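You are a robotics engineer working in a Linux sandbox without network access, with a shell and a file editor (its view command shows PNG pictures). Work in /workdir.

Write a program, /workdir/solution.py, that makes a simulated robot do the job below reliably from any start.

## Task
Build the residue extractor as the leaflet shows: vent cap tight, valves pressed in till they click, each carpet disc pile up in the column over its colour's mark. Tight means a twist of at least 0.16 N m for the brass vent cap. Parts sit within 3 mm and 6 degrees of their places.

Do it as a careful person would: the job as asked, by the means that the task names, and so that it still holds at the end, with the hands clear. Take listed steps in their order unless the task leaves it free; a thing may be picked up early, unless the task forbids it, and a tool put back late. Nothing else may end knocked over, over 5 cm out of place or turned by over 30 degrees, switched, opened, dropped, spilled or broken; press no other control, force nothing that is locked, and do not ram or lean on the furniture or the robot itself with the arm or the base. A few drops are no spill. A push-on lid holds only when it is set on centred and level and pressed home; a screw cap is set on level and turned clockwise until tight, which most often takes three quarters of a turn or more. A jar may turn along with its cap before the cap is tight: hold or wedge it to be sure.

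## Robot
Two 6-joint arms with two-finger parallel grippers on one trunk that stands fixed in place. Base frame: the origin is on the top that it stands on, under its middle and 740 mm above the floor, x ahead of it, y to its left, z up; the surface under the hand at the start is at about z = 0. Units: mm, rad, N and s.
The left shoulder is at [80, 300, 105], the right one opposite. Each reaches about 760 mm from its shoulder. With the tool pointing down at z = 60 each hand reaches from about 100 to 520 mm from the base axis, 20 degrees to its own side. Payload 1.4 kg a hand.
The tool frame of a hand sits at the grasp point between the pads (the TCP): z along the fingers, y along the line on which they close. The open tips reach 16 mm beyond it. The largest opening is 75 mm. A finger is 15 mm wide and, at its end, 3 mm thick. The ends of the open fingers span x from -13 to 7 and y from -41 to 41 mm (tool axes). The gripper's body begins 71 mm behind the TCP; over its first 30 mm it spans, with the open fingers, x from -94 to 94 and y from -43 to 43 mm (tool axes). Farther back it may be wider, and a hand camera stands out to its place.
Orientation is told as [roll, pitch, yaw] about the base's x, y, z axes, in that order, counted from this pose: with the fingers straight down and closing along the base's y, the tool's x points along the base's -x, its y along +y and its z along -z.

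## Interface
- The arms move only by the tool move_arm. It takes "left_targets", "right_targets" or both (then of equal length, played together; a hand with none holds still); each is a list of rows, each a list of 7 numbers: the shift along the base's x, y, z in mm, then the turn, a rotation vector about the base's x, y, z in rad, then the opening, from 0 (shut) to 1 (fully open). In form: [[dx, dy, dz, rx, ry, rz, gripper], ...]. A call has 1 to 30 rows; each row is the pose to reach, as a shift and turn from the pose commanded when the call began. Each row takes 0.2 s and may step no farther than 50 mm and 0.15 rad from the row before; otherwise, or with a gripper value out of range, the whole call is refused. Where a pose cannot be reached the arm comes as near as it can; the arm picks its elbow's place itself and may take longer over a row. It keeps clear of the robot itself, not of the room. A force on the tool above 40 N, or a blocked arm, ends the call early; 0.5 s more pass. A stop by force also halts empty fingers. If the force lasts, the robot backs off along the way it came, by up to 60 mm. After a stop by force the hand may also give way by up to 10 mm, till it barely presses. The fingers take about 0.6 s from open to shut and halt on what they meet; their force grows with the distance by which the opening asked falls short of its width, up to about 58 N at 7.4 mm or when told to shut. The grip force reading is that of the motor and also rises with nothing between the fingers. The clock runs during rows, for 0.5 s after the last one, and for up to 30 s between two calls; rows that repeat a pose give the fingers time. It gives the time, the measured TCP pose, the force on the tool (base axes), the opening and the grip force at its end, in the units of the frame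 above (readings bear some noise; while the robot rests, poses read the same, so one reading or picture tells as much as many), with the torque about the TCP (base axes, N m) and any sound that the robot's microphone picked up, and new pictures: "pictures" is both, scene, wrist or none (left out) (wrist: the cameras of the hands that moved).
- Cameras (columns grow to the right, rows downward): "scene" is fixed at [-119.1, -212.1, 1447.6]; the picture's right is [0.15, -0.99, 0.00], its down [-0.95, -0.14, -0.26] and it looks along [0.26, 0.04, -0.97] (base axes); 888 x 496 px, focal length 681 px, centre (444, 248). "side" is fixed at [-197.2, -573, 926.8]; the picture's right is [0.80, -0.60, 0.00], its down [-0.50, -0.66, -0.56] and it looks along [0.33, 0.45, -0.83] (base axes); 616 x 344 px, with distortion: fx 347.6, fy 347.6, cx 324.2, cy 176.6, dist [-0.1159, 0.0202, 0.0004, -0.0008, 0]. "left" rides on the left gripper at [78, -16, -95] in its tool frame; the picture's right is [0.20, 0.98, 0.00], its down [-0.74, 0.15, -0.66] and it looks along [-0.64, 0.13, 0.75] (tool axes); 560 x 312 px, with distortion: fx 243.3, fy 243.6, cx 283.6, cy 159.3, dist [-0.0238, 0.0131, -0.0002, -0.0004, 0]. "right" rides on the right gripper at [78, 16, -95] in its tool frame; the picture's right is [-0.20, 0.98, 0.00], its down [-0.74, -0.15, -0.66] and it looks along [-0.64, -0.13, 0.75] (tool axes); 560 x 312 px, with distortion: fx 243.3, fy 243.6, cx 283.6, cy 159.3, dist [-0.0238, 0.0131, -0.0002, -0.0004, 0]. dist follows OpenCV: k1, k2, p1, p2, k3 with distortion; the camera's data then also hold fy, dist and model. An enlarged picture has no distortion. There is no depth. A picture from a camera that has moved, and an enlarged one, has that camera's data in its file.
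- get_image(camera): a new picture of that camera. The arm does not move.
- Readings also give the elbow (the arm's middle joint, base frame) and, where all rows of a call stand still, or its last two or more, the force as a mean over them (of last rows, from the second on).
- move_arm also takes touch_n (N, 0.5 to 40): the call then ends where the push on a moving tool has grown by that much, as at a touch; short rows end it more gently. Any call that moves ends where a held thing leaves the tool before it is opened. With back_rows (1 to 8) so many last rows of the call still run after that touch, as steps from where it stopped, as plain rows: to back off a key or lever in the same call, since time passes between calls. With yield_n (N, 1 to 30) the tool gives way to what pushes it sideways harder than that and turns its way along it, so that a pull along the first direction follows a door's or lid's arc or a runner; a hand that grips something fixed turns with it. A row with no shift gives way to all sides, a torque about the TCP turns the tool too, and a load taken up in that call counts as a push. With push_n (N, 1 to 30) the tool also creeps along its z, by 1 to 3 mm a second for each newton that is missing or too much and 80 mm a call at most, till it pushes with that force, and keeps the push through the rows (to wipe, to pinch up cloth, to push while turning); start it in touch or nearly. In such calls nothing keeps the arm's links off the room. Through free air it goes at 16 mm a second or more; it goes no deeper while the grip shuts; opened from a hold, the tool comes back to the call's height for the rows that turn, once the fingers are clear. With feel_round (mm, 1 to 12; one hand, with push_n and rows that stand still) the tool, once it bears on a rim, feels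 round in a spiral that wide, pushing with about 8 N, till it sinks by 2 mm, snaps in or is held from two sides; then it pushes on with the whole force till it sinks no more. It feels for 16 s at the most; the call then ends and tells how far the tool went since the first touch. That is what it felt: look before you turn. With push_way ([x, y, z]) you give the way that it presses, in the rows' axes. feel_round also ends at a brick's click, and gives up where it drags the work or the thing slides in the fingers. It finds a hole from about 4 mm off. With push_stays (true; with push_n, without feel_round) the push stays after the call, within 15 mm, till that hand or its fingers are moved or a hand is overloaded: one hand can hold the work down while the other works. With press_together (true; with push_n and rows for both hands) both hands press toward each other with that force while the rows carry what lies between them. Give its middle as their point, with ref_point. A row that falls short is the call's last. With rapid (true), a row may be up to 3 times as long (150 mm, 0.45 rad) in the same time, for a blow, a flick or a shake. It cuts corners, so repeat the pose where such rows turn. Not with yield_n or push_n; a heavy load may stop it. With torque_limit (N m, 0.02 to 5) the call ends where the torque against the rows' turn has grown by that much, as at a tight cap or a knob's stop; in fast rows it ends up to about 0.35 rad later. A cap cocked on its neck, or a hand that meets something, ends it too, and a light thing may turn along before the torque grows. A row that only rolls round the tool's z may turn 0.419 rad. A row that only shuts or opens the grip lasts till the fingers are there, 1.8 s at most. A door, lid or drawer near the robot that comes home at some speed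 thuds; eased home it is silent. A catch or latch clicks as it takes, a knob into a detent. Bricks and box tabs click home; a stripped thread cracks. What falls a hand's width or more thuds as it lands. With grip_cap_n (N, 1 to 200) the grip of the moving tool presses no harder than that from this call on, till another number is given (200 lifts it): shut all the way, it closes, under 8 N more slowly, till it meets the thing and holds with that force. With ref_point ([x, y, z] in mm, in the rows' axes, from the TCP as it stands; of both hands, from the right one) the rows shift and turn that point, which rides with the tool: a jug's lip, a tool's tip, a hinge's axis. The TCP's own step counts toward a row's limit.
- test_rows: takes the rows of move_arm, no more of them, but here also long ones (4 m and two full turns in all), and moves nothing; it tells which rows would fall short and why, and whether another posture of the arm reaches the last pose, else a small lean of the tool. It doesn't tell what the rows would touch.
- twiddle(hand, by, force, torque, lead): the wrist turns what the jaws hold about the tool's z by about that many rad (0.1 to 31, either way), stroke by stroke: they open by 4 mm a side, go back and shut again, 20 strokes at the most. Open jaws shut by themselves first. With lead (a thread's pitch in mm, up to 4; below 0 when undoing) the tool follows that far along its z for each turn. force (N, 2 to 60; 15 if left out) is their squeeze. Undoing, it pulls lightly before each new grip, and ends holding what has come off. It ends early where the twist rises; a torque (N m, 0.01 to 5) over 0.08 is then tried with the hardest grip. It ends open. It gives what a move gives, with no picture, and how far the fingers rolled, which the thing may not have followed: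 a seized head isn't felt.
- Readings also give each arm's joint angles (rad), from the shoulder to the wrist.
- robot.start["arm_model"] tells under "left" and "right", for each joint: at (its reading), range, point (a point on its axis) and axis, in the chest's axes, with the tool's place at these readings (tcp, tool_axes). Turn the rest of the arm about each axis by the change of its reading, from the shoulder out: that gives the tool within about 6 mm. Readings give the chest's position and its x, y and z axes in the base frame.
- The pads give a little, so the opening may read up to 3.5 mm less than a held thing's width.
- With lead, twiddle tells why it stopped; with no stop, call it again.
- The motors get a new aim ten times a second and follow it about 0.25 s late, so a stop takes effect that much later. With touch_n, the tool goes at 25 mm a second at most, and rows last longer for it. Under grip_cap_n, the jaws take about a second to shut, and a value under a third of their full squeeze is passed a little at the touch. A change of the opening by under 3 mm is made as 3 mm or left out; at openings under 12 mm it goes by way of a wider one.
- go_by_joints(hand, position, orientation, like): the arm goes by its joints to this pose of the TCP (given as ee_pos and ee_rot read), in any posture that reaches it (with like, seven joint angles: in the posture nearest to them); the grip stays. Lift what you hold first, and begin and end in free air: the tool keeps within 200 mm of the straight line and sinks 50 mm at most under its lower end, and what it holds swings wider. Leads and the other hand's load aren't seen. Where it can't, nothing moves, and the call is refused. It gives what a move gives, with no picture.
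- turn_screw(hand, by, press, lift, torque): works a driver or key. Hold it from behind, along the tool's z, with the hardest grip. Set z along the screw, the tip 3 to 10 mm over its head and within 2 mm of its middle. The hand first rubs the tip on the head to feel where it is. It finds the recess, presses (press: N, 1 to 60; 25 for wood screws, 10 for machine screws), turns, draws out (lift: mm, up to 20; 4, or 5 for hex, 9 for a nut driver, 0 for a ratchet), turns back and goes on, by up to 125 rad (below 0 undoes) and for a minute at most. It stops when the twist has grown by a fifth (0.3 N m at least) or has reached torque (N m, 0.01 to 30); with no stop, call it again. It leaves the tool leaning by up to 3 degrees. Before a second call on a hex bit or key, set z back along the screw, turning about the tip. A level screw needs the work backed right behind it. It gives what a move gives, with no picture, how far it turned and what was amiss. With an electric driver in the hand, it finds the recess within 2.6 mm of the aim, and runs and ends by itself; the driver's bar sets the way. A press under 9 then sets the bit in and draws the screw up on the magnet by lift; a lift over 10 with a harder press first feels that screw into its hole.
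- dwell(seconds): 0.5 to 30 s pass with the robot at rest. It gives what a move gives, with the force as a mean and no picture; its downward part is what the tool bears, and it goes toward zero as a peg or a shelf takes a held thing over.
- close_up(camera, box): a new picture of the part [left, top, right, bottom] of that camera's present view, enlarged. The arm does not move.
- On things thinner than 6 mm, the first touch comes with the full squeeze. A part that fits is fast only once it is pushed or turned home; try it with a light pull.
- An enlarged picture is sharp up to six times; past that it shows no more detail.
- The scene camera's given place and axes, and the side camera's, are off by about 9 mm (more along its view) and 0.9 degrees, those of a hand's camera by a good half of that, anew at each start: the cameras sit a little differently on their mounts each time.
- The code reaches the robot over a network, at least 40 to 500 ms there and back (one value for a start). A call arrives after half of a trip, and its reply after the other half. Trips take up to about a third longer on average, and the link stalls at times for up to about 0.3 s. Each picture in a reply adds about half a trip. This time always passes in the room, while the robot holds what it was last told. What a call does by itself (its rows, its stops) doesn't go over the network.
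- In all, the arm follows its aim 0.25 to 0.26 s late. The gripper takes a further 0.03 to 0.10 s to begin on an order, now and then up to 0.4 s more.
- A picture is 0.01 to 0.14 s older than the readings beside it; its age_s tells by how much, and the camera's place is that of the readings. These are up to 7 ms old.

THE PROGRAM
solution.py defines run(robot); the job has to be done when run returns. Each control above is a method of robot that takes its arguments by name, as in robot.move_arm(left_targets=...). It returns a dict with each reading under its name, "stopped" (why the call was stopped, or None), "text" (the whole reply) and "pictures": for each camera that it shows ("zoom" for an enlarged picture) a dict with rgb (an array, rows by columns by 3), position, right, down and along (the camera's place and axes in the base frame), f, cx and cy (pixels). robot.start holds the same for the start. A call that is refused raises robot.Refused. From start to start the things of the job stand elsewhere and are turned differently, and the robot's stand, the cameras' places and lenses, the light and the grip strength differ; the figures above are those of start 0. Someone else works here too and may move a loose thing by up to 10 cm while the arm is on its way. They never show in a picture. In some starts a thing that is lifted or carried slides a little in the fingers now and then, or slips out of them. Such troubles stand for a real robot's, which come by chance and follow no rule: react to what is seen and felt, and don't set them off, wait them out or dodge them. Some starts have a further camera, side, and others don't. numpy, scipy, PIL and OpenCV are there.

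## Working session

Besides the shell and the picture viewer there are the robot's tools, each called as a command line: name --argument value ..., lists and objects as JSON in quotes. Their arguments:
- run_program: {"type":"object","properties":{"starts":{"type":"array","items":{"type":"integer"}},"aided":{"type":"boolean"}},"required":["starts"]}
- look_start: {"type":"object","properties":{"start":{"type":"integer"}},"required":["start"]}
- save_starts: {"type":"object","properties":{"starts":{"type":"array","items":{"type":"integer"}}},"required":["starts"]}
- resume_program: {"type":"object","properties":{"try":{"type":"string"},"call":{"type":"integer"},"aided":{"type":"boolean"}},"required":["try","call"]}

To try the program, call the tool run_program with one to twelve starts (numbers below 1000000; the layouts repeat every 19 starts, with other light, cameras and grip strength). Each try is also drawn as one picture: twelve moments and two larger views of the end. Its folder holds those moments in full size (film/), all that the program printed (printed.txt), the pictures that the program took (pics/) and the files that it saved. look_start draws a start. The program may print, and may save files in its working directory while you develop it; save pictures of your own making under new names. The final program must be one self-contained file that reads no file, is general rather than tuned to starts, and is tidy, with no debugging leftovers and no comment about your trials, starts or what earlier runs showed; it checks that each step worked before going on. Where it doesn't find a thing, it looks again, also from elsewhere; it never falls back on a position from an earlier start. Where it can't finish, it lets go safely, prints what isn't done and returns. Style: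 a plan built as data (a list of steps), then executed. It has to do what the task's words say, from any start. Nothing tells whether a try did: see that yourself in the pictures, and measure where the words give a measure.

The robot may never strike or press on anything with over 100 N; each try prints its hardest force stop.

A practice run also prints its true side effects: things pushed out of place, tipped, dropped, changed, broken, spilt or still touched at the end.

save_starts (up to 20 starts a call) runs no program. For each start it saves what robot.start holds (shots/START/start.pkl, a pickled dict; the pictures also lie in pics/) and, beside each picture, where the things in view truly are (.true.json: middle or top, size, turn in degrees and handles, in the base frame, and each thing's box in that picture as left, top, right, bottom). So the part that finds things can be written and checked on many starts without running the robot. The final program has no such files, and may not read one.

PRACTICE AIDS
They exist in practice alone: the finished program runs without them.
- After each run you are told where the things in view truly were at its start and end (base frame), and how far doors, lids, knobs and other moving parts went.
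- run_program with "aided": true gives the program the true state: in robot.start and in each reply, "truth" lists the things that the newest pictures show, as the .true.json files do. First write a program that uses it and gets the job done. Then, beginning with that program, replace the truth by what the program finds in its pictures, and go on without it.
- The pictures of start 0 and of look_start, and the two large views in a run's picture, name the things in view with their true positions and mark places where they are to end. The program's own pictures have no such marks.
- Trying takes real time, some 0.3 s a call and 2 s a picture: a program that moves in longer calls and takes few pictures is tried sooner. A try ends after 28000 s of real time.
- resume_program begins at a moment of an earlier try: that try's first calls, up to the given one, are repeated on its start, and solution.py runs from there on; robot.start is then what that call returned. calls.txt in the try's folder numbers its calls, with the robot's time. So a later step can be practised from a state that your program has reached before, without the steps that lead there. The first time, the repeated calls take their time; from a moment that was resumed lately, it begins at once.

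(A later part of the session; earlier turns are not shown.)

```bash
cd /workdir; wc -l src/*.py; cat src/p7_hand.py
```

```text
   294 src/p10_scout.py
   262 src/p11_carry.py
   155 src/p12_work.py
   309 src/p13_fit.py
    91 src/p14_plan.py
   164 src/p1_geometry.py
   200 src/p2_shapes.py
   128 src/p3_parts.py
   375 src/p4_vision.py
    84 src/p5_body.py
   138 src/p6_search.py
   189 src/p7_hand.py
   107 src/p8_planner.py
   198 src/p9_cell.py
  2694 total
# ------------------------------------------------------------ driving an arm

WEIGHTS = {"rack": 0.8, "lid": 1.6, "cap": 0.4}


class Trouble(Exception):
    """A step that did not go as it should."""


class Hand:
    """One arm with its gripper and camera.

    The joints stick and trail their aim. So the aim leads each joint by its
    friction band while it moves, and returns to the band's middle at rest.
    """

    BAND = np.array([0.009, 0.018, 0.019, 0.02, 0.019, 0.014])
    RESPONSE = np.array([0.38, 0.55, 0.55, 0.33, 0.33, 0.38])
    STIFFNESS = np.array([80.0, 80.0, 80.0, 10.0, 10.0, 10.0]) * 1000

    def __init__(self, cell, name):
        self.cell, self.name, self.side = cell, name, SIDES[name]
        start = cell.robot.start
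        self.wrist = Wrist(cell.filter, self.side, self.read_joints(start))
        self.camera = Node(cell.filter, camera_pose(start["pictures"][name]),
                           [4.5] * 3 + [0.005] * 3, self.wrist, (0, 0, 0))
        self.lens = View(start["pictures"][name], self.camera)
        self.leads = np.array([-self.BAND, self.BAND])
        self.aim, self.squeeze = None, None
        self.load, self.load_width = None, 0.0
        self.read(start)
        self.grip = self.opening

    def read_joints(self, reply):
        """Joint angles, from their coarse readings sharpened by the tool's pose."""
        a, b, _, c, d, e, f = reply[self.name + "_joint angles"]
        joints = np.array([-self.side * a, b, c, d, -self.side * (e - np.pi / 2), -self.side * f])
        axes = Rotation.from_euler("xyz", reply[self.name + "_ee_rot"]).as_matrix() @ FINGERS_DOWN
        told, pose = frame(reply[self.name + "_ee_pos"], axes), tool_pose(self.side, joints)
        weights = np.repeat([0.006, 1.0], 3)
        slopes = joint_twists(self.side, joints, pose[:3, 3]) * weights[:, None]
        miss = twist_between(pose, told, pose[:3, 3]) * weights
        return joints + np.linalg.solve(slopes.T @ slopes + np.eye(6), slopes.T @ miss)

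    def read(self, reply):
        self.wrist.read(self.read_joints(reply))
        self.opening = float(reply[self.name + "_opening"])

    @property
    def pose(self):
        return self.wrist.pose

    @property
    def joints(self):
        return self.wrist.angles

    @property
    def fingers(self):
        return finger_shape(round(max(self.opening, self.load_width), 1)).solids.moved(self.pose).grown(0.7)

    @property
    def solids(self):
        balls = [link_balls(joint_frames(self.side, self.joints)), carry_balls(self.pose, palm_balls(self.side))]
        return Solids.join([self.fingers, ball_solids(np.vstack(balls))])

    @property
    def sag(self):
        return self.sag_at(self.joints)

    def sag_at(self, joints):
        if not self.load:
            return np.zeros(6)
        return self.bias(joints, UP * WEIGHTS.get(self.load.kind, 0.1), carry(self.load.local, self.load.middle))

    @property
    def rest_aim(self):
        return self.wrist.joints + self.leads.mean(0) + self.sag

    def take_aim(self):
        """Tells the arm to stay where it is, after which its aim is known."""
        self.aim = self.rest_aim
        pose = tool_pose(self.side, self.aim)
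        angles = Rotation.from_matrix(pose[:3, :3] @ FINGERS_DOWN).as_euler("xyz")
        self.cell.call("go_by_joints", hand=self.name, position=pose[:3, 3].tolist(),
                       orientation=angles.tolist())

    def send(self, aims, **options):
        """Runs through the joint aims, a row each, split where a row is too long."""
        if self.aim is None:
            self.take_aim()
        stops, last = [], tool_pose(self.side, self.aim)
        for start, end in zip([self.aim, *aims], aims):
            for count in itertools.count(1):
                part = [start + (end - start) * (i + 1) / count for i in range(count)]
                poses = [tool_pose(self.side, aim) for aim in part]
                steps = np.array([twist_between(a, b, a[:3, 3]) for a, b in zip([last, *poses], poses)])
                if norm(steps[:, :3], axis=1).max() < 48 and norm(steps[:, 3:], axis=1).max() < 0.145:
                    break
            stops, last = stops + list(zip(part, poses)), poses[-1]
        if self.squeeze:
            options["grip_cap_n"] = self.squeeze
        for first in range(0, len(stops), 30):
            batch, origin = stops[first:first + 30], tool_pose(self.side, self.aim)
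            rows = [[*twist_between(origin, pose, origin[:3, 3]).tolist(), min(1.0, self.grip / FULL_OPENING)]
                    for _, pose in batch]
            reply = self.cell.call("move_arm", **{self.name + "_targets": rows}, **options)
            self.aim = batch[-1][0]
            if reply["stopped"]:
                self.aim = self.wrist.joints
                raise Trouble(f"the {self.name} arm was stopped: {reply['stopped']}")
        return reply

    def bias(self, joints, force, point=(0, 0, 0)):
        """The shift of the aim that makes a point in the tool frame push with a force."""
        place = carry(tool_pose(self.side, joints), point)
        return joint_twists(self.side, joints, place)[:3].T @ force / self.STIFFNESS

    def glide(self, path, hold=3, free=True, force=None, point=(0, 0, 0), relax=True):
        """Follows true joint angles and comes to rest at the last of them."""
        path = [self.wrist.reading_for(joints) for joints in path]
        aims, way, last = [], np.zeros(6), self.wrist.joints
        for joints in path:
            moving = np.abs(joints - last) > 0.0008
            way, last = np.where(moving, np.sign(joints - last), way), np.where(moving, joints, last)
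            aims.append(joints + self.leads.mean(0) + way * (self.leads[1] - self.leads[0]) / 2)
        aims += [aims[-1]] * (hold - 1) + [path[-1] + self.leads.mean(0)] * relax
        if force is not None:
            aims = [aim + self.bias(aim, force, point) for aim in aims]
        reply = self.send([aim + self.sag_at(aim) for aim in aims])
        if free and hold >= 3:
            self.learn(way, 0.45 * np.clip(path[-1] - self.wrist.joints, -0.012, 0.012))
        return reply

    def line(self, *targets, step=8.0):
        """Joint angles along straight lines through tool poses."""
        poses = []
        for start, end in zip([self.pose, *targets], targets):
            twists = spaced(np.zeros(6), twist_between(start, end, start[:3, 3]), [step] * 3 + [step / 120] * 3)
            poses += [nudged(start, twist, start[:3, 3]) for twist in twists]
        path = solve_joints(self.side, np.array(poses))
        if joint_room(path).min() < 0:
            raise Trouble(f"the {self.name} arm cannot keep to a straight line")
        return path

    def pulse(self, change):
        """A brief tug that moves stuck joints by a small, bounded amount."""
        way, before = np.sign(change), self.wrist.joints
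        tug = np.where(way > 0, self.leads[1], self.leads[0]) + way * 0.003 + change / self.RESPONSE
        self.send([np.where(way != 0, before + self.sag + tug, self.rest_aim), self.rest_aim + change])
        short = (change - (self.wrist.joints - before)) / self.RESPONSE
        self.learn(way, 0.7 * np.clip(short, -0.016, 0.016))

    def learn(self, way, shift):
        """Shifts the edges of the friction bands that the joints just ran on."""
        self.leads += shift * np.array([way < 0, way > 0]) + 0.4 * shift * np.array([way > 0, way < 0])
        middle, half = self.leads.mean(0), (self.leads[1] - self.leads[0]) / 2
        self.leads = np.clip(middle, -0.04, 0.04) + np.outer([-1, 1], np.clip(half, 0.6 * self.BAND, 1.7 * self.BAND))

    def small_step(self, point, twist, scales):
        """The joint change for a small twist about a point. It moves as few joints
        as it can, since each one that comes unstuck lands a little off."""
        slopes = scales @ joint_twists(self.side, self.joints, point)
        wanted, best = scales @ twist, (math.inf, None)
        for used in map(np.array, itertools.product((0, 1), repeat=6)):
            part = slopes * used
            change = np.linalg.solve(part.T @ part + np.eye(6) * 100, part.T @ wanted)
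            cost = np.sum((part @ change - wanted) ** 2) + np.sum((part * (0.0007 + 0.2 * np.abs(change))) ** 2)
            best = min(best, (cost + 100 * change @ change, change), key=lambda item: item[0])
        return best[1]

    def steer(self, miss, scales, tries=7):
        """Nudges the arm till the scaled twist that miss() gives is within one.
        Tells whether it had to move at all."""
        for attempt in range(tries):
            point, twist = miss()
            if np.abs(scales @ twist).max() < 1:
                return attempt > 0
            change = self.small_step(point, twist, scales)
            if np.abs(change).max() > 0.016:
                self.glide([self.joints + change])
            elif change.any():
                self.pulse(change)
        return True

    def set_fingers(self, opening, squeeze=None):
        self.grip, self.squeeze = opening, squeeze or self.squeeze
        if self.aim is None:
            self.take_aim()
        return self.send([self.aim] * 2)
```

```bash
cd /workdir; cat src/p8_planner.py src/p5_body.py
```

```text
# ---------------------------------------------------------------- planning

class Room:
    """A convex outline on the table, within which there is known to be no wall."""

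    def __init__(self):
        self.corners, self.walls = np.zeros((0, 2)), None

    def widen(self, places, radius=0.0):
        ways = np.array([(math.cos(angle), math.sin(angle)) for angle in np.arange(16) * np.pi / 8])
        rims = np.asarray(places)[:, None, :2] + np.reshape(radius, (-1, 1, 1)) * ways
        hull = ConvexHull(np.vstack([self.corners, *rims]))
        self.corners, self.walls = hull.points[hull.vertices], hull.equations

    def clearance(self, balls):
        return 25.0 - (balls[:, :2] @ self.walls[:, :2].T + self.walls[:, 2] + balls[:, 3:]).max()


class Space:
    """What one arm has to keep clear of, with the other arm as it stands or in given postures."""

    def __init__(self, cell, hand, without=(), ceiling=0.0, postures=()):
        self.side, self.ground, self.room = hand.side, ceiling, cell.room
        self.solids = Solids.join([STAND] + [thing.solids for thing in cell.things
                                             if thing not in without and thing is not hand.load])
        other = cell.other(hand)
        self.other = np.vstack([arm_balls(other.side, joints, other.opening) for joints in postures or [other.joints]])

    def clearance(self, joints, opening, load=None, limit=25.0, floor=True):
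        """Room around the arm, with a load given as balls in the tool frame."""
        frames = joint_frames(self.side, joints)
        fingers = carry_balls(frames[-1], finger_balls(round(opening)))
        palm, links = carry_balls(frames[-1], palm_balls(self.side)), link_balls(frames)
        groups = [fingers, palm, links[4:]] + ([] if load is None else [carry_balls(frames[-1], load)])
        room = min(limit, ball_gap(np.vstack([palm[::3], links[3:]]), self.other) - 25,
                   ball_gap(palm, links[:5]), self.room.clearance(np.vstack(groups)))
        for balls in groups:
            if floor or balls is palm:
                room = min(room, (balls[:, 2] - balls[:, 3]).min() - self.ground)
            if room > 0:
                room = self.solids.clearance(balls, room)
        return room

    def route(self, start, goal, opening, load=None):
        """Joint waypoints from start to goal, well clear of everything, or None."""
        if joint_room(goal) < 0:
            return None
        ends = [(tool_pose(self.side, joints)[:3, 3], self.clearance(joints, opening, load))
                for joints in (start, goal)]

        @lru_cache(maxsize=None)
        def is_clear(a, b, margin):
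            for joints in spaced(a, b, (0.03, 0.035, 0.04, 0.06, 0.08, 0.15)):
                place = tool_pose(self.side, joints)[:3, 3]
                need = min(margin, *(room - 2 + 0.15 * norm(place - end) for end, room in ends))
                if joint_room(joints) < 0 or self.clearance(joints, opening, load, margin) < need:
                    return False
            return True

        def raised(joints):
            yield joints
            for lift in (0.12, 0.25, 0.45, 0.7):
                yield joints - np.eye(6)[1] * lift
                yield np.clip(joints + lift * np.array([0, -1.2, 0.5, 0.2, 0, 0]), JOINT_LOW + 0.1, JOINT_HIGH - 0.1)

        routes = [[start, a, b, goal] for a in raised(start) for b in raised(goal)]
        routes += [[start, a, np.r_[a[0], FOLDED[1:]], np.r_[b[0], FOLDED[1:]], b, goal]
                   for _, a, b, _ in routes]
        routes.sort(key=lambda way: norm(np.diff(way, axis=0) * [1, 1, 1, 0.6, 0.6, 0.4], axis=1).sum())
        for margin in (24.0, 10.0):
            for way in routes:
                legs = [(tuple(a), tuple(b)) for a, b in zip(way, way[1:]) if norm(b - a) > 1e-6]
                if all(is_clear(a, b, margin) for a, b in sorted(legs, key=lambda leg: math.dist(*leg))):
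                    return [np.array(b) for _, b in legs]
        return None


FOLDED = np.array([0.0, -0.55, 2.15, 0.9, 0.0, 0.0])
PARKED, PARTS_HEIGHT = 0.6, 75.0


def posture_cost(joints):
    room = joint_room(joints)
    cost = (8 * np.maximum(0, 0.3 - room) ** 2 + 0.25 * joints[..., 4] ** 2 + 0.06 * joints[..., 5] ** 2
            + 2 * np.maximum(0, 0.9 - joints[..., 2]) ** 2)
    return np.where(room > 0.08, cost, math.inf)


VIEWPOINTS = np.array([
    turn(2, bearing) @ turn(1, math.radians(dip)) @ turn(0, roll) @ frame((-distance, 0, 0))
    @ frame(axes=[[0, 0, 1], [-1, 0, 0], [0, -1, 0]]) @ turn(0, -0.22)
    for bearing in np.arange(0, 6.28, 0.35) for dip in (23, 35, 48, 61, 74, 87)
    for roll in np.arange(0, 6.28, 0.524) for distance in (250, 320, 400, 500)])


def vantages(hand, point):
    """Joint angles from which a hand's camera sees a point past the fingers, its places, and costs."""
    tools = shifted(VIEWPOINTS, point) @ inverse(hand.camera.local)
    joints, sights = solve_joints(hand.side, tools), VIEWPOINTS[:, :3, 3]
    costs = posture_cost(joints) + 0.15 * np.abs(joints - hand.joints).max(1) + norm(sights, axis=1) / 400
    costs[tools[:, 2, 3] < PARTS_HEIGHT + 40] = math.inf
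    return joints, point + sights, np.nan_to_num(costs, nan=math.inf, posinf=math.inf)


def from_above(joints, ways):
    """A preference for vantages that look down steeply."""
    return 4 * np.maximum(0, 0.86 - ways[:, 2])
# ------------------------------------------------------- the robot's own body

FULL_OPENING = 75.0
FINGER_TIP, FINGER_FRONT = 15.5, 7.0


def finger_back(z):
    return np.interp(z, (-60, -50, -40, -20, 0, FINGER_TIP), (-96, -90, -66, -42, -20, -6))


def finger_thickness(z):
    return np.interp(z, (-60, -42, -12, FINGER_TIP), (27, 20, 7.7, 2.8))


@lru_cache(maxsize=64)
def finger_shape(opening):
    """The fingers as the hand's own camera sees them, in the tool frame."""
    tip, outer, knee = (5.8, 0.1, 14.3), (6.5, 2.8, 14.9), (6.6, 7.7, -13.4)
    heel, waist = (-6.4, 0.1, 14), [(6.6, 1.4, -13.4), (-29.2, 0.7, -13.4), (-29.2, 5, -13.4)]
    root = list(itertools.product((7, -70), (3, 28), (-62,)))
    shape = Shape().box((-98, 12), (-43, 43), (-86, -61))
    for sign in (-1, 1):
        def placed(*corners):
            return (np.array(corners) + [0, opening / 2, 0]) * [1, sign, 1]
        shape.line(*placed((6.9, 19.7, -43), knee, outer, tip, heel, (-36.3, 0.8, -22)))
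        shape.bulk(placed(tip, outer, knee, heel, (-6.4, 2.8, 14), *waist))
        shape.bulk(placed(knee, *waist, *root))
    return shape


@lru_cache(maxsize=64)
def finger_balls(opening):
    balls = []
    for z in (14, 11, 7.5, 3.5, -1, -6, -12, -19, -28, -38, -50):
        radius = finger_thickness(z) / 2
        back, front = finger_back(z) + radius, FINGER_FRONT - radius
        for x in (back, *spaced([back], [front], 2 * radius + 1)[:, 0]):
            balls += [(x, sign * (opening / 2 + radius), z, radius) for sign in (-1, 1)]
    return np.array(balls)


@lru_cache(maxsize=2)
def palm_balls(side):
    rail = [(x, y, -73, 16) for x in (-85, -64, -43, -22, -1) for y in (-31, -10, 10, 31)]
    motor = [(-44, 0, -105, 34), (-44, 0, -135, 34), (-86, 0, -98, 18), (-44, 0, -166, 40)]
    stalk = [(x, -side * x / 5, -121, 14) for x in (-5, 15, 35, 55)]
    return np.array(rail + motor + stalk + [(84, -17 * side, -108, 22)], float)


def link_balls(frames):
    """Balls along the upper arm (first five) and the forearm."""
    upper = [(0, 0, z, 42) for z in np.linspace(50, 264, 5)]
    fore = [(-60, 0, z, 38) for z in np.linspace(30, 245, 6)]
    return np.vstack([carry_balls(frames[1], np.array(upper)), carry_balls(frames[2], np.array(fore))])


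def arm_balls(side, joints, opening):
    frames = joint_frames(side, joints)
    hand = np.vstack([palm_balls(side), finger_balls(round(opening))[-24:]])
    return np.vstack([link_balls(frames), carry_balls(frames[-1], hand)])


def ball_gap(one, other):
    apart = norm(one[:, None, :3] - other[:, :3], axis=2)
    return float((apart - one[:, 3:] - other[:, 3]).min())


def ball_solids(balls):
    """Solids that enclose the balls."""
    planes = np.repeat(Shape().box((-1, 1), (-1, 1), (-1, 1)).solids.planes, len(balls), axis=0)
    planes[..., 3] = -np.einsum("nfi,ni->nf", planes[..., :3], balls[:, :3]) - balls[:, 3:]
    return Solids(planes, balls * [1, 1, 1, 1.25], np.ones(len(balls), bool))


def stand_shape():
    """The camera post and the turrets of the arms."""
    shape = Shape().turned((47, 0), (47, 22), (30, 22), (30, 350), (30, 500), (30, 900))
    for side in SIDES.values():
        x, y, _ = arm_root(side)
        shape.turned((38, 0), (38, 50), (58, 60), (58, 145), at=(x, y))
    return shape


STAND = stand_shape().solids
```

```bash
cd /workdir; cat src/p9_cell.py src/p11_carry.py
```

```text
# -------------------------------------------------------------- the work cell

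LEAST_MERIT = {"vial": 0.33, "base": 0.36, "plate": 0.36, "strip": 0.45}
DOUBT = np.array([4.0, 4.0, 4.0, 0.04, 0.04, 0.04])


class Thing(Node):
    """A part or a fixture on the table, and the directions from which it has been seen."""

    def __init__(self, estimator, kind, pose, sigmas):
        self.kind, self.sights, self.misses, self.pile = kind, [], 0, None
        super().__init__(estimator, pose, sigmas, None, self.shape.middle)

    @property
    def shape(self):
        return SHAPES[self.kind]

    @property
    def solids(self):
        return self.shape.solids.moved(self.pose)

    @property
    def points(self):
        return carry(self.pose, self.shape.balls[:, :3])

    @property
    def small(self):
        return self.kind in RESTING_TILTS

    @property
    def held(self):
        return isinstance(self.parent, Wrist)

    @property
    def confirmed(self):
        """Whether it was put where it is, or has been seen from two sides, once from near by."""
        return bool(self.parent) or any(angle_between(a, b) > 0.3 and min(norm(a), norm(b)) < 560
                                        for a, b in itertools.combinations(self.sights, 2))


class Cell:
    """The robot, its cameras and what is known of the things around it."""

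    def __init__(self, robot):
        self.robot, self.filter, self.room, self.sounds = robot, Filter(), Room(), ""
        self.things = [Thing(self.filter, "foot", frame(arm_root(side) * [1, 1, 0]), [0.6] * 3 + [0.003] * 3)
                       for side in SIDES.values()]
        self.hands = [Hand(self, name) for name in SIDES]
        self.lenses = {hand.name: hand.lens for hand in self.hands}
        self.fixed = [name for name in ("scene", "side") if name in robot.start["pictures"]]
        for name in self.fixed:
            picture = robot.start["pictures"][name]
            self.lenses[name] = View(picture, Node(self.filter, camera_pose(picture), [7, 7, 10] + [0.012] * 3))
        for lens in self.lenses.values():
            lens.camera.white = table_white(lens, self.blockers(lens))
        for hand in self.hands:
            balls = np.vstack([arm_balls(hand.side, hand.joints, hand.opening), np.r_[arm_root(hand.side), 200]])
            self.room.widen(balls, balls[:, 3])

    def other(self, hand):
        return self.hands[1 - self.hands.index(hand)]

    def all_of(self, *kinds):
        return [thing for thing in self.things if thing.kind in kinds]

    def call(self, name, **arguments):
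        try:
            reply = getattr(self.robot, name)(**arguments)
        except self.robot.Refused as refusal:
            raise Trouble(f"{name} was refused: {refusal}") from None
        self.sounds += "".join(line for line in reply["text"].splitlines() if line.startswith("heard"))
        for hand in self.hands:
            if hand.name + "_ee_pos" in reply:
                hand.read(reply)
        return reply

    def picture(self, name, box=None):
        if box is None:
            return View(self.call("get_image", camera=name)["pictures"][name], self.lenses[name].camera)
        reply = self.call("close_up", camera=name, box=[float(edge) for edge in box])
        return View(reply["pictures"]["zoom"], self.lenses[name].camera)

    def zoom(self, name, points, margin=0.0):
        """A picture enlarged to hold the points and a margin (mm) around them."""
        lens = self.lenses[name]
        pixels = np.clip(lens.project(points)[0], 0, lens.size)
        pad = margin * lens.scale(np.mean(points, 0))
        share = np.clip(((np.ptp(pixels, axis=0) + 2 * pad) / lens.size).max(), 0.18, 1)
        half = lens.size * share / 2
        middle = np.clip((pixels.min(0) + pixels.max(0)) / 2, half, lens.size - half)
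        box = np.clip(np.r_[middle - half, middle + half], 0, np.tile(lens.size, 2))
        return self.picture(name, box if share < 0.85 else None)

    def blockers(self, view, but=(), slack=0.0):
        """The solids that may stand between a camera and some things."""
        groups = [STAND.pick(STAND.heights(view.eye[None]).max(0)[:, 0] > 100).grown(slack / 2)]
        groups += [thing.solids.grown(0.3) for thing in self.things if thing not in but]
        for hand in self.hands:
            if hand.camera is view.camera:
                groups += [hand.fingers, ball_solids(link_balls(joint_frames(hand.side, hand.joints))[:8])]
            else:
                groups.append(hand.solids.grown(slack))
        return Solids.join(groups)

    def share_in_sight(self, view, thing):
        """How much of a thing's outline a view has in sight."""
        whole = Trace(view, thing.shape, thing.pose, NOTHING, 2.0, 100, cropped=False)
        seen = view.inside(whole.pixels) & ~self.blockers(view, [thing]).hide(whole.points, view.eye)
        return seen.sum() / max(len(whole), 20)

    def fit(self, view, thing, doubt=0.0):
        prior = self.filter.relation(thing, view.camera, thing.centre)[1] + np.diag(np.square(doubt * DOUBT))
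        return fit_shape(view, thing.shape, thing.pose, prior, self.blockers(view, [thing]))

    def observe(self, view, thing, least=0.0):
        """Fits a thing in a view. A convincing fit goes into the filter, and its merit is returned.
        If a wider search does clearly better, the filter was too sure of itself."""
        near, wide = self.fit(view, thing), self.fit(view, thing, 1.0)
        fit = wide if wide.merit > max(near.merit + 0.07, 0.44) else near
        if fit.merit < max(least, LEAST_MERIT.get(thing.kind, 0.4)) or fit.count < 25 or fit.surprise > 45:
            return 0.0
        if fit is wide:
            self.filter.loosen(thing.slot, np.minimum(thing.sigmas, DOUBT))
            if view.camera.parent:
                view.camera.parent.loosen()
        self.filter.absorb(thing, view.camera, thing.shape, fit)
        thing.sights = thing.sights[-12:] + [view.eye - thing.centre]
        return fit.merit

    def take_bearings(self, view):
        """Corrects a camera by the large things in its view: all at once, then the clearest first."""
        shares = {thing: self.share_in_sight(view, thing) for thing in self.things
                  if not thing.small and not thing.held}
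        order = sorted((thing for thing in shares if shares[thing] > 0.3),
                       key=lambda thing: (thing.kind in ("foot", "strip", "leaflet"), -shares[thing]))
        if len(order) > 1:
            group, anchor = Group(order), order[0]
            prior = self.filter.relation(anchor, view.camera, carry(anchor.pose, group.middle))[1]
            if np.trace(prior[:3, :3]) > 16:
                fit = fit_shape(view, group, anchor.pose, 1.5 * prior, self.blockers(view, order), 5)
                if fit.merit > 0.25 and fit.count > 50:
                    self.filter.absorb(anchor, view.camera, group, fit, 3.0)
        return [thing for thing in order if self.observe(view, thing)]

    def find_fingers(self, hand, view):
        """Corrects the mount of a hand's camera by where it sees the fingers."""
        shape = finger_shape(round(hand.opening, 1))
        prior = self.filter.relation(hand.wrist, hand.camera, carry(hand.pose, shape.middle))[1]
        fit = fit_shape(view, shape, hand.pose, prior, NOTHING)
        if fit.support > 0.6:
            self.filter.absorb(hand.wrist, hand.camera, shape, fit)

    def travel(self, hand, goal, opening=None, ceiling=0.0):
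        """Takes the arm through free air to the given joint angles."""
        load = hand.load and carry_balls(hand.load.local, hand.load.shape.balls)
        width = hand.opening if hand.load else max(hand.opening, opening or 0)
        way = Space(self, hand, ceiling=ceiling).route(hand.joints, goal, width, load)
        if way is None:
            raise Trouble(f"no free path for the {hand.name} arm")
        if opening is not None:
            hand.grip = opening
        path = [hand.joints]
        for joints in way:
            path += list(spaced(path[-1], joints, 0.11))
            path.insert(-1, joints + 0.25 * (path[-2] - joints))
        hand.glide(path[1:] or [goal])

    def parking(self, hand, swivel=PARKED):
        """The folded posture that is turned outward as far as asked, or as the walls allow."""
        for angle in np.arange(swivel, -0.6, -0.1):
            joints = np.r_[hand.side * angle, FOLDED[1:]]
            if self.room.clearance(arm_balls(hand.side, joints, FULL_OPENING)) > 25:
                break
        return joints

    def park(self, hand, swivel=PARKED):
        goal = self.parking(hand, swivel)
        if np.abs(hand.joints - goal).max() > 0.11:
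            self.travel(hand, goal, ceiling=PARTS_HEIGHT)

    def face(self, hand, targets, preference=from_above, postures=()):
        """Takes a hand to where its camera sees most of some points, and tells whether it could."""
        space, point = Space(self, hand, ceiling=PARTS_HEIGHT, postures=postures), targets.mean(0)
        screens = Solids.join([STAND, self.other(hand).solids] + [thing.solids for thing in self.things if not thing.small])
        joints, eyes, costs = vantages(hand, point)
        costs = costs + preference(joints, (eyes - point) / norm(eyes - point, axis=1, keepdims=True))
        found = []
        for index in np.argsort(costs)[:400]:
            if costs[index] == math.inf or len(found) > 2 and costs[index] > sorted(found)[2][0]:
                break
            hidden = screens.hide(targets + unit(eyes[index] - point) * 3, eyes[index]).mean()
            if hidden < 0.7 and space.clearance(joints[index], FULL_OPENING) > 20:
                found.append((costs[index] + 3 * hidden, index))
        for _, index in sorted(found)[:3]:
            if Space(self, hand, ceiling=PARTS_HEIGHT).route(hand.joints, joints[index], FULL_OPENING):
                self.travel(hand, joints[index], FULL_OPENING, PARTS_HEIGHT)
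                return True
        return False
# ------------------------------------------------------ planning grips and carries

@dataclass(frozen=True)
class Hold:
    """A place on a part's axis where the pads can bear, and how the tool may lean there."""
    width: float
    span: tuple
    heights: tuple
    leans: range
    depths: tuple = (12.5, 9.0)
    spin: float = 0.0
    cost: float = 0.0


HOLDS = {
    "cap": [Hold(27.4, (0, 15), (10,), range(-144, 150, 8)), Hold(27.4, (0, 15), (5,), range(112, 250, 8))],
    "vial": [Hold(22, (0, 56), (50, 45), range(-56, 100, 8))],
    "valve": [Hold(19, (11, 34), (27, 23), range(-96, 140, 8))],
    "column": [Hold(28.8, (54.6, CUP_RIM), (60.5,), range(-96, 140, 8))],
    "disc": [Hold(19.5, (0, 13), (10, 7), range(-144, 150, 8), (13.5, 11.5)),
             Hold(20.9, (0, 13), (4.5, 2.5), range(112, 250, 8), (13.5, 11.5))],
    "rack": [Hold(5.6, (30, 61.7), (53,), range(-32, 48, 8), (9.0,), spin=np.pi / 2),
             Hold(26.8, (30, 61.7), (53,), range(-32, 48, 8), (9.0,), cost=0.6)],
    "lid": [Hold(27.6, (13.5, 27.7), (22, 24), range(-32, 48, 8), (12.5, 10.5))],
}
STEADY_TILTS = {"valve": (90,), "column": (82,), "vial": (0,), "disc": (0, 90), "cap": (0, 90)}
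TRIP_COST, MOST_TRIPS, LIFT = 1.5, 3, 40.0


@dataclass
class Grip:
    """The tool's pose in the frame of the part that it holds, at a height on the part's axis."""
    pose: np.ndarray
    width: float
    height: float
    cost: float = 0.0

    @property
    def lean(self):
        return angle_between(self.pose[:3, 2], -UP)


def pad_contact(tool, hold):
    """The length of the held axis that lies on the pads, allowing for a miss."""
    x, _, z = carry(inverse(tool), np.outer(np.arange(*hold.span, 0.5), UP)).T
    return min(0.5 * np.sum((z + dz < FINGER_TIP) & (z + dz > -8) & (x + dx < FINGER_FRONT)
                            & (x + dx > np.maximum(finger_back(z + dz), -13)))
               for dx, dz in ((1.2, 0), (-1.2, 0), (0, 1.2)))


@lru_cache(maxsize=None)
def grips_of(kind):
    grips, solids = [], SHAPES[kind].solids
    for hold in HOLDS[kind]:
        for height, lean, depth in itertools.product(hold.heights, hold.leans, hold.depths):
            pad = (max(-3, (FINGER_FRONT + finger_back(depth)) / 2), 0, depth)
            tool = (frame(UP * height) @ turn(2, hold.spin) @ turn(1, -math.radians(lean))
                    @ frame(axes=FINGERS_DOWN) @ inverse(frame(pad)))
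            body = np.vstack([finger_balls(round(hold.width + 8)), palm_balls(1), palm_balls(-1)])
            contact = pad_contact(tool, hold)
            if contact >= 3.5 and solids.clearance(carry_balls(tool, body)) > 1:
                grips.append(Grip(tool, hold.width, height, hold.cost + 0.08 * max(0, 12 - contact)))
    return grips


def equivalents(kind, pose):
    """The poses in which a part fills the same place; of a lying one, some have their y level."""
    if kind not in RESTING_TILTS:
        return pose @ np.array([turn(2, 0), turn(2, np.pi)])
    if abs(pose[2, 2]) < 0.97:
        pose = pose @ turn(2, math.atan2(pose[2, 1], pose[2, 0]))
    spins = range(0, 360, 15) if abs(pose[2, 2]) > 0.5 else (0, 15, 165, 180, 195, 345)
    return pose @ np.array([turn(2, math.radians(spin)) for spin in spins])


def turned_like(kind, pose, model):
    """Among the poses that fill the same place as a part's, the one turned most like a model."""
    if kind in RESTING_TILTS:
        return frame(pose[:3, 3], swing(model[:3, 2], pose[:3, 2]) @ model[:3, :3])
    return pose if pose[:3, 0] @ model[:3, 0] > 0 else pose @ turn(2, np.pi)


@dataclass
class Stance:
    """The tool at a part, the height from which it comes down, and the fingers' opening."""
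    cost: float = math.inf
    tool: np.ndarray = None
    part: np.ndarray = None
    rise: float = 0.0
    opening: float = 0.0

    @property
    def above(self):
        return shifted(self.tool, UP * self.rise)


class Berth:
    """The ways in which one arm can hold a part at a place, and come straight up off it.

    The place is a list of poses, any of which will do at its price. The cost
    of a grip is a lower bound until its stance has been worked out.
    """

    def __init__(self, space, grips, poses, prices=0.0, rise=LIFT, gaps=(8.0, 4.0)):
        self.space, self.grips, self.poses, self.rise, self.gaps = space, grips, poses, rise, gaps
        self.tools = poses @ np.array([grip.pose for grip in grips])[:, None]
        joints, above = (solve_joints(space.side, shifted(self.tools, UP * height)) for height in (0, rise))
        self.rough = np.maximum(posture_cost(joints), posture_cost(above)) + prices
        tips = finger_balls(round(grips[-1].width + 2 * gaps[-1]))[:20] + [0, 0, 0, 0.8]
        balls = np.vstack([tips, palm_balls(space.side) + [0, 0, 0, 2]])
        lowest = (self.tools[..., 2, :3] @ balls[:, :3].T - balls[:, 3]).min(-1) + self.tools[..., 2, 3]
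        self.rough[(lowest < 0) | (np.abs(above - joints).max(-1) > 1.0)] = math.inf
        self.costs, self.stances = self.rough.min(1), {}

    def stance(self, index):
        if index not in self.stances:
            best = Stance()
            for pose in np.argsort(self.rough[index])[:40]:
                for rank, gap in enumerate(self.gaps):
                    cost = self.rough[index, pose] + 0.5 * rank
                    if cost < best.cost - 0.15:
                        stance = Stance(cost, self.tools[index, pose], self.poses[pose], self.rise,
                                        self.grips[index].width + 2 * gap)
                        stance.cost += 3.0 * crowding(self.space, stance)
                        best = stance if stance.cost < best.cost else best
            self.stances[index], self.costs[index] = best, best.cost
        return self.stances[index]

    def ban(self, index):
        self.stances[index], self.costs[index] = Stance(), math.inf


def crowding(space, stance, least=0.8):
    """From 0 with ample room around the way down to 1 with none; infinite if it is blocked."""
    room = 9.0
    for height in (0, *spaced([0], [stance.rise], 12)[:, 0]):
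        joints = solve_joints(space.side, shifted(stance.tool, UP * height))
        if joint_room(joints) < 0:
            return math.inf
        room = space.clearance(joints, stance.opening, limit=room, floor=False)
        if room < least:
            return math.inf
    return (1 - room / 9) ** 2


def free_spots(cell, kind, count=10, away=()):
    """Places on the bare table, among the known things, at which a part can be set down."""
    solids = Solids.join([STAND] + [thing.solids for thing in cell.things if not thing.held])
    spots = SPOTS[norm(SPOTS - [280, 0, 0], axis=1) < 560]
    room = np.min([solids.heights(spots + UP * z).max(0).min(0) for z in (4, 40)], axis=0) - SHAPES[kind].radius
    known = ConvexHull([thing.centre[:2] for thing in cell.things]).equations
    outside = np.maximum(0, (spots[:, :2] @ known[:, :2].T + known[:, 2]).max(1))
    costs = np.abs(spots - [280, 0, 0]) @ [1 / 300, 1 / 250, 0] - np.minimum(room, 50) / 25 + outside / 40
    costs[(room < 10) | (outside > 90)] = math.inf
    for point in away:
        costs[norm(spots[:, :2] - point[:2], axis=1) < 90 + SHAPES[kind].radius] = math.inf
    found = []
    while len(found) < count and costs.min() < math.inf:
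        found.append(spots[np.argmin(costs)])
        costs[norm(spots - found[-1], axis=1) < 70] = math.inf
    return found


def shelves(cell, kind, away=()):
    """Where a part can be left on the table: how it rests, and poses and prices for letting go."""
    found = []
    for spot, tilt in itertools.product(free_spots(cell, kind, away=away), STEADY_TILTS.get(kind, (0,))):
        leans, risk = (0, -5, 5, -10, 10) if tilt else (0,), 0.6 if tilt and kind in ("disc", "cap") else 0.0
        for yaw in np.arange(8 if tilt else 1 if kind in RESTING_TILTS else 4) * np.pi / 4:
            poses = [equivalents(kind, shifted(resting(kind, tilt + lean, yaw), spot)) for lean in leans]
            found.append((poses[0], np.vstack(poses), np.repeat(np.abs(leans) / 12 + risk, len(poses[0]))))
    return found


@dataclass
class Trip:
    """One hand's trip with a part, which ends at its goal or, short of that, on the table."""
    hand: Hand
    thing: Thing
    grip: Grip
    take: Stance
    put: Stance
    final: bool


class Relay:
    """Finds how the hands get one of some like parts to a goal, if need be by way of the table.

    The goal makes berths of a space and the grips; without one, any free place will do.
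    """

    def __init__(self, cell, things, goal=None, away=()):
        self.cell, self.things, self.goal, self.away = cell, things, goal, away
        self.kind, self.grips = things[0].kind, grips_of(things[0].kind)
        self.spaces = [self.space(hand, things if len(things) == 1 else ()) for hand in cell.hands]
        self.takes = [[Berth(self.space(hand, [thing]), self.grips, equivalents(self.kind, thing.pose))
                       for thing in things] for hand in cell.hands]
        self.puts = [[goal(space, self.grips)] if goal else [] for space in self.spaces]

    def space(self, hand, without):
        return Space(self.cell, hand, without, postures=[self.cell.parking(self.cell.other(hand))])

    def first_trip(self):
        cost, trip = self.search() if self.goal else (math.inf, None)
        if cost > TRIP_COST + 3.5:
            for rests, poses, prices in shelves(self.cell, self.kind, self.away):
                for space, takes, puts in zip(self.spaces, self.takes, self.puts):
                    takes.append(Berth(space, self.grips, rests))
                    puts.append(Berth(space, self.grips, poses, prices, gaps=(6.0, 3.0)))
            cost, trip = self.search()
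        return trip

    def cheapest(self):
        """The cheapest legs by the costs known so far, each as hand, grip and two berths."""
        takes, puts = (np.array([[berth.costs for berth in row] for row in rows]) for rows in (self.takes, self.puts))
        sources, goals = len(self.things), 1 if self.goal else puts.shape[1]
        reached = np.r_[np.zeros(sources), np.full(takes.shape[1] - sources, math.inf)]
        trail = []
        for _ in range(MOST_TRIPS if self.goal else 1):
            held = reached[:, None] + takes
            total = held.min(1, keepdims=True) + puts + [grip.cost + TRIP_COST for grip in self.grips]
            reached = np.r_[np.full(sources, math.inf), total.min((0, 2))[goals:]]
            trail.append((held, total))
        del trail[1 + int(np.argmin([total[:, :goals].min() for _, total in trail])):]
        place = int(np.argmin(trail[-1][1].min((0, 2))[:goals]))
        cost, legs = trail[-1][1][:, place].min(), []
        for held, total in reversed(trail) if cost < math.inf else ():
            hand, grip = np.unravel_index(np.argmin(total[:, place]), total[:, place].shape)
            origin = int(np.argmin(held[hand, :, grip]))
            legs.insert(0, (hand, grip, self.takes[hand][origin], self.puts[hand][place]))
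            place = origin - sources + goals
        return cost, legs

    def search(self):
        """The cost of the best relay that holds up to a closer check, and its first trip."""
        best, detours = (math.inf, None), 0
        for _ in range(1500):
            bound, legs = self.cheapest() if self.puts[0] else (math.inf, [])
            cost = sum(TRIP_COST + self.grips[grip].cost + take.stance(grip).cost + put.stance(grip).cost
                       for _, grip, take, put in legs) if legs else math.inf
            best = min(best, (cost, legs), key=lambda item: item[0])
            if best[0] > bound + 0.3:
                continue
            if not best[1] or detours > 10:
                break
            hand, grip, take, put = best[1][0]
            trip = Trip(self.cell.hands[hand], self.things[self.takes[hand].index(take)], self.grips[grip],
                        take.stance(grip), put.stance(grip), bool(self.goal) and len(best[1]) == 1)
            blocked = self.blocked_berth(trip, take, put)
            if not blocked:
                return best[0], trip
            blocked.ban(grip)
            best, detours = (math.inf, None), detours + 1
        return math.inf, None

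    def blocked_berth(self, trip, take, put):
        """The berth, if any, to which there is no path through the air."""
        hand, load = trip.hand, carry_balls(inverse(trip.grip.pose), trip.thing.shape.balls)
        start, end = (solve_joints(hand.side, stance.above) for stance in (trip.take, trip.put))
        if self.space(hand, ()).route(hand.joints, start, max(hand.opening, trip.take.opening)) is None:
            return take
        return put if take.space.route(start, end, trip.grip.width, load) is None else None
```

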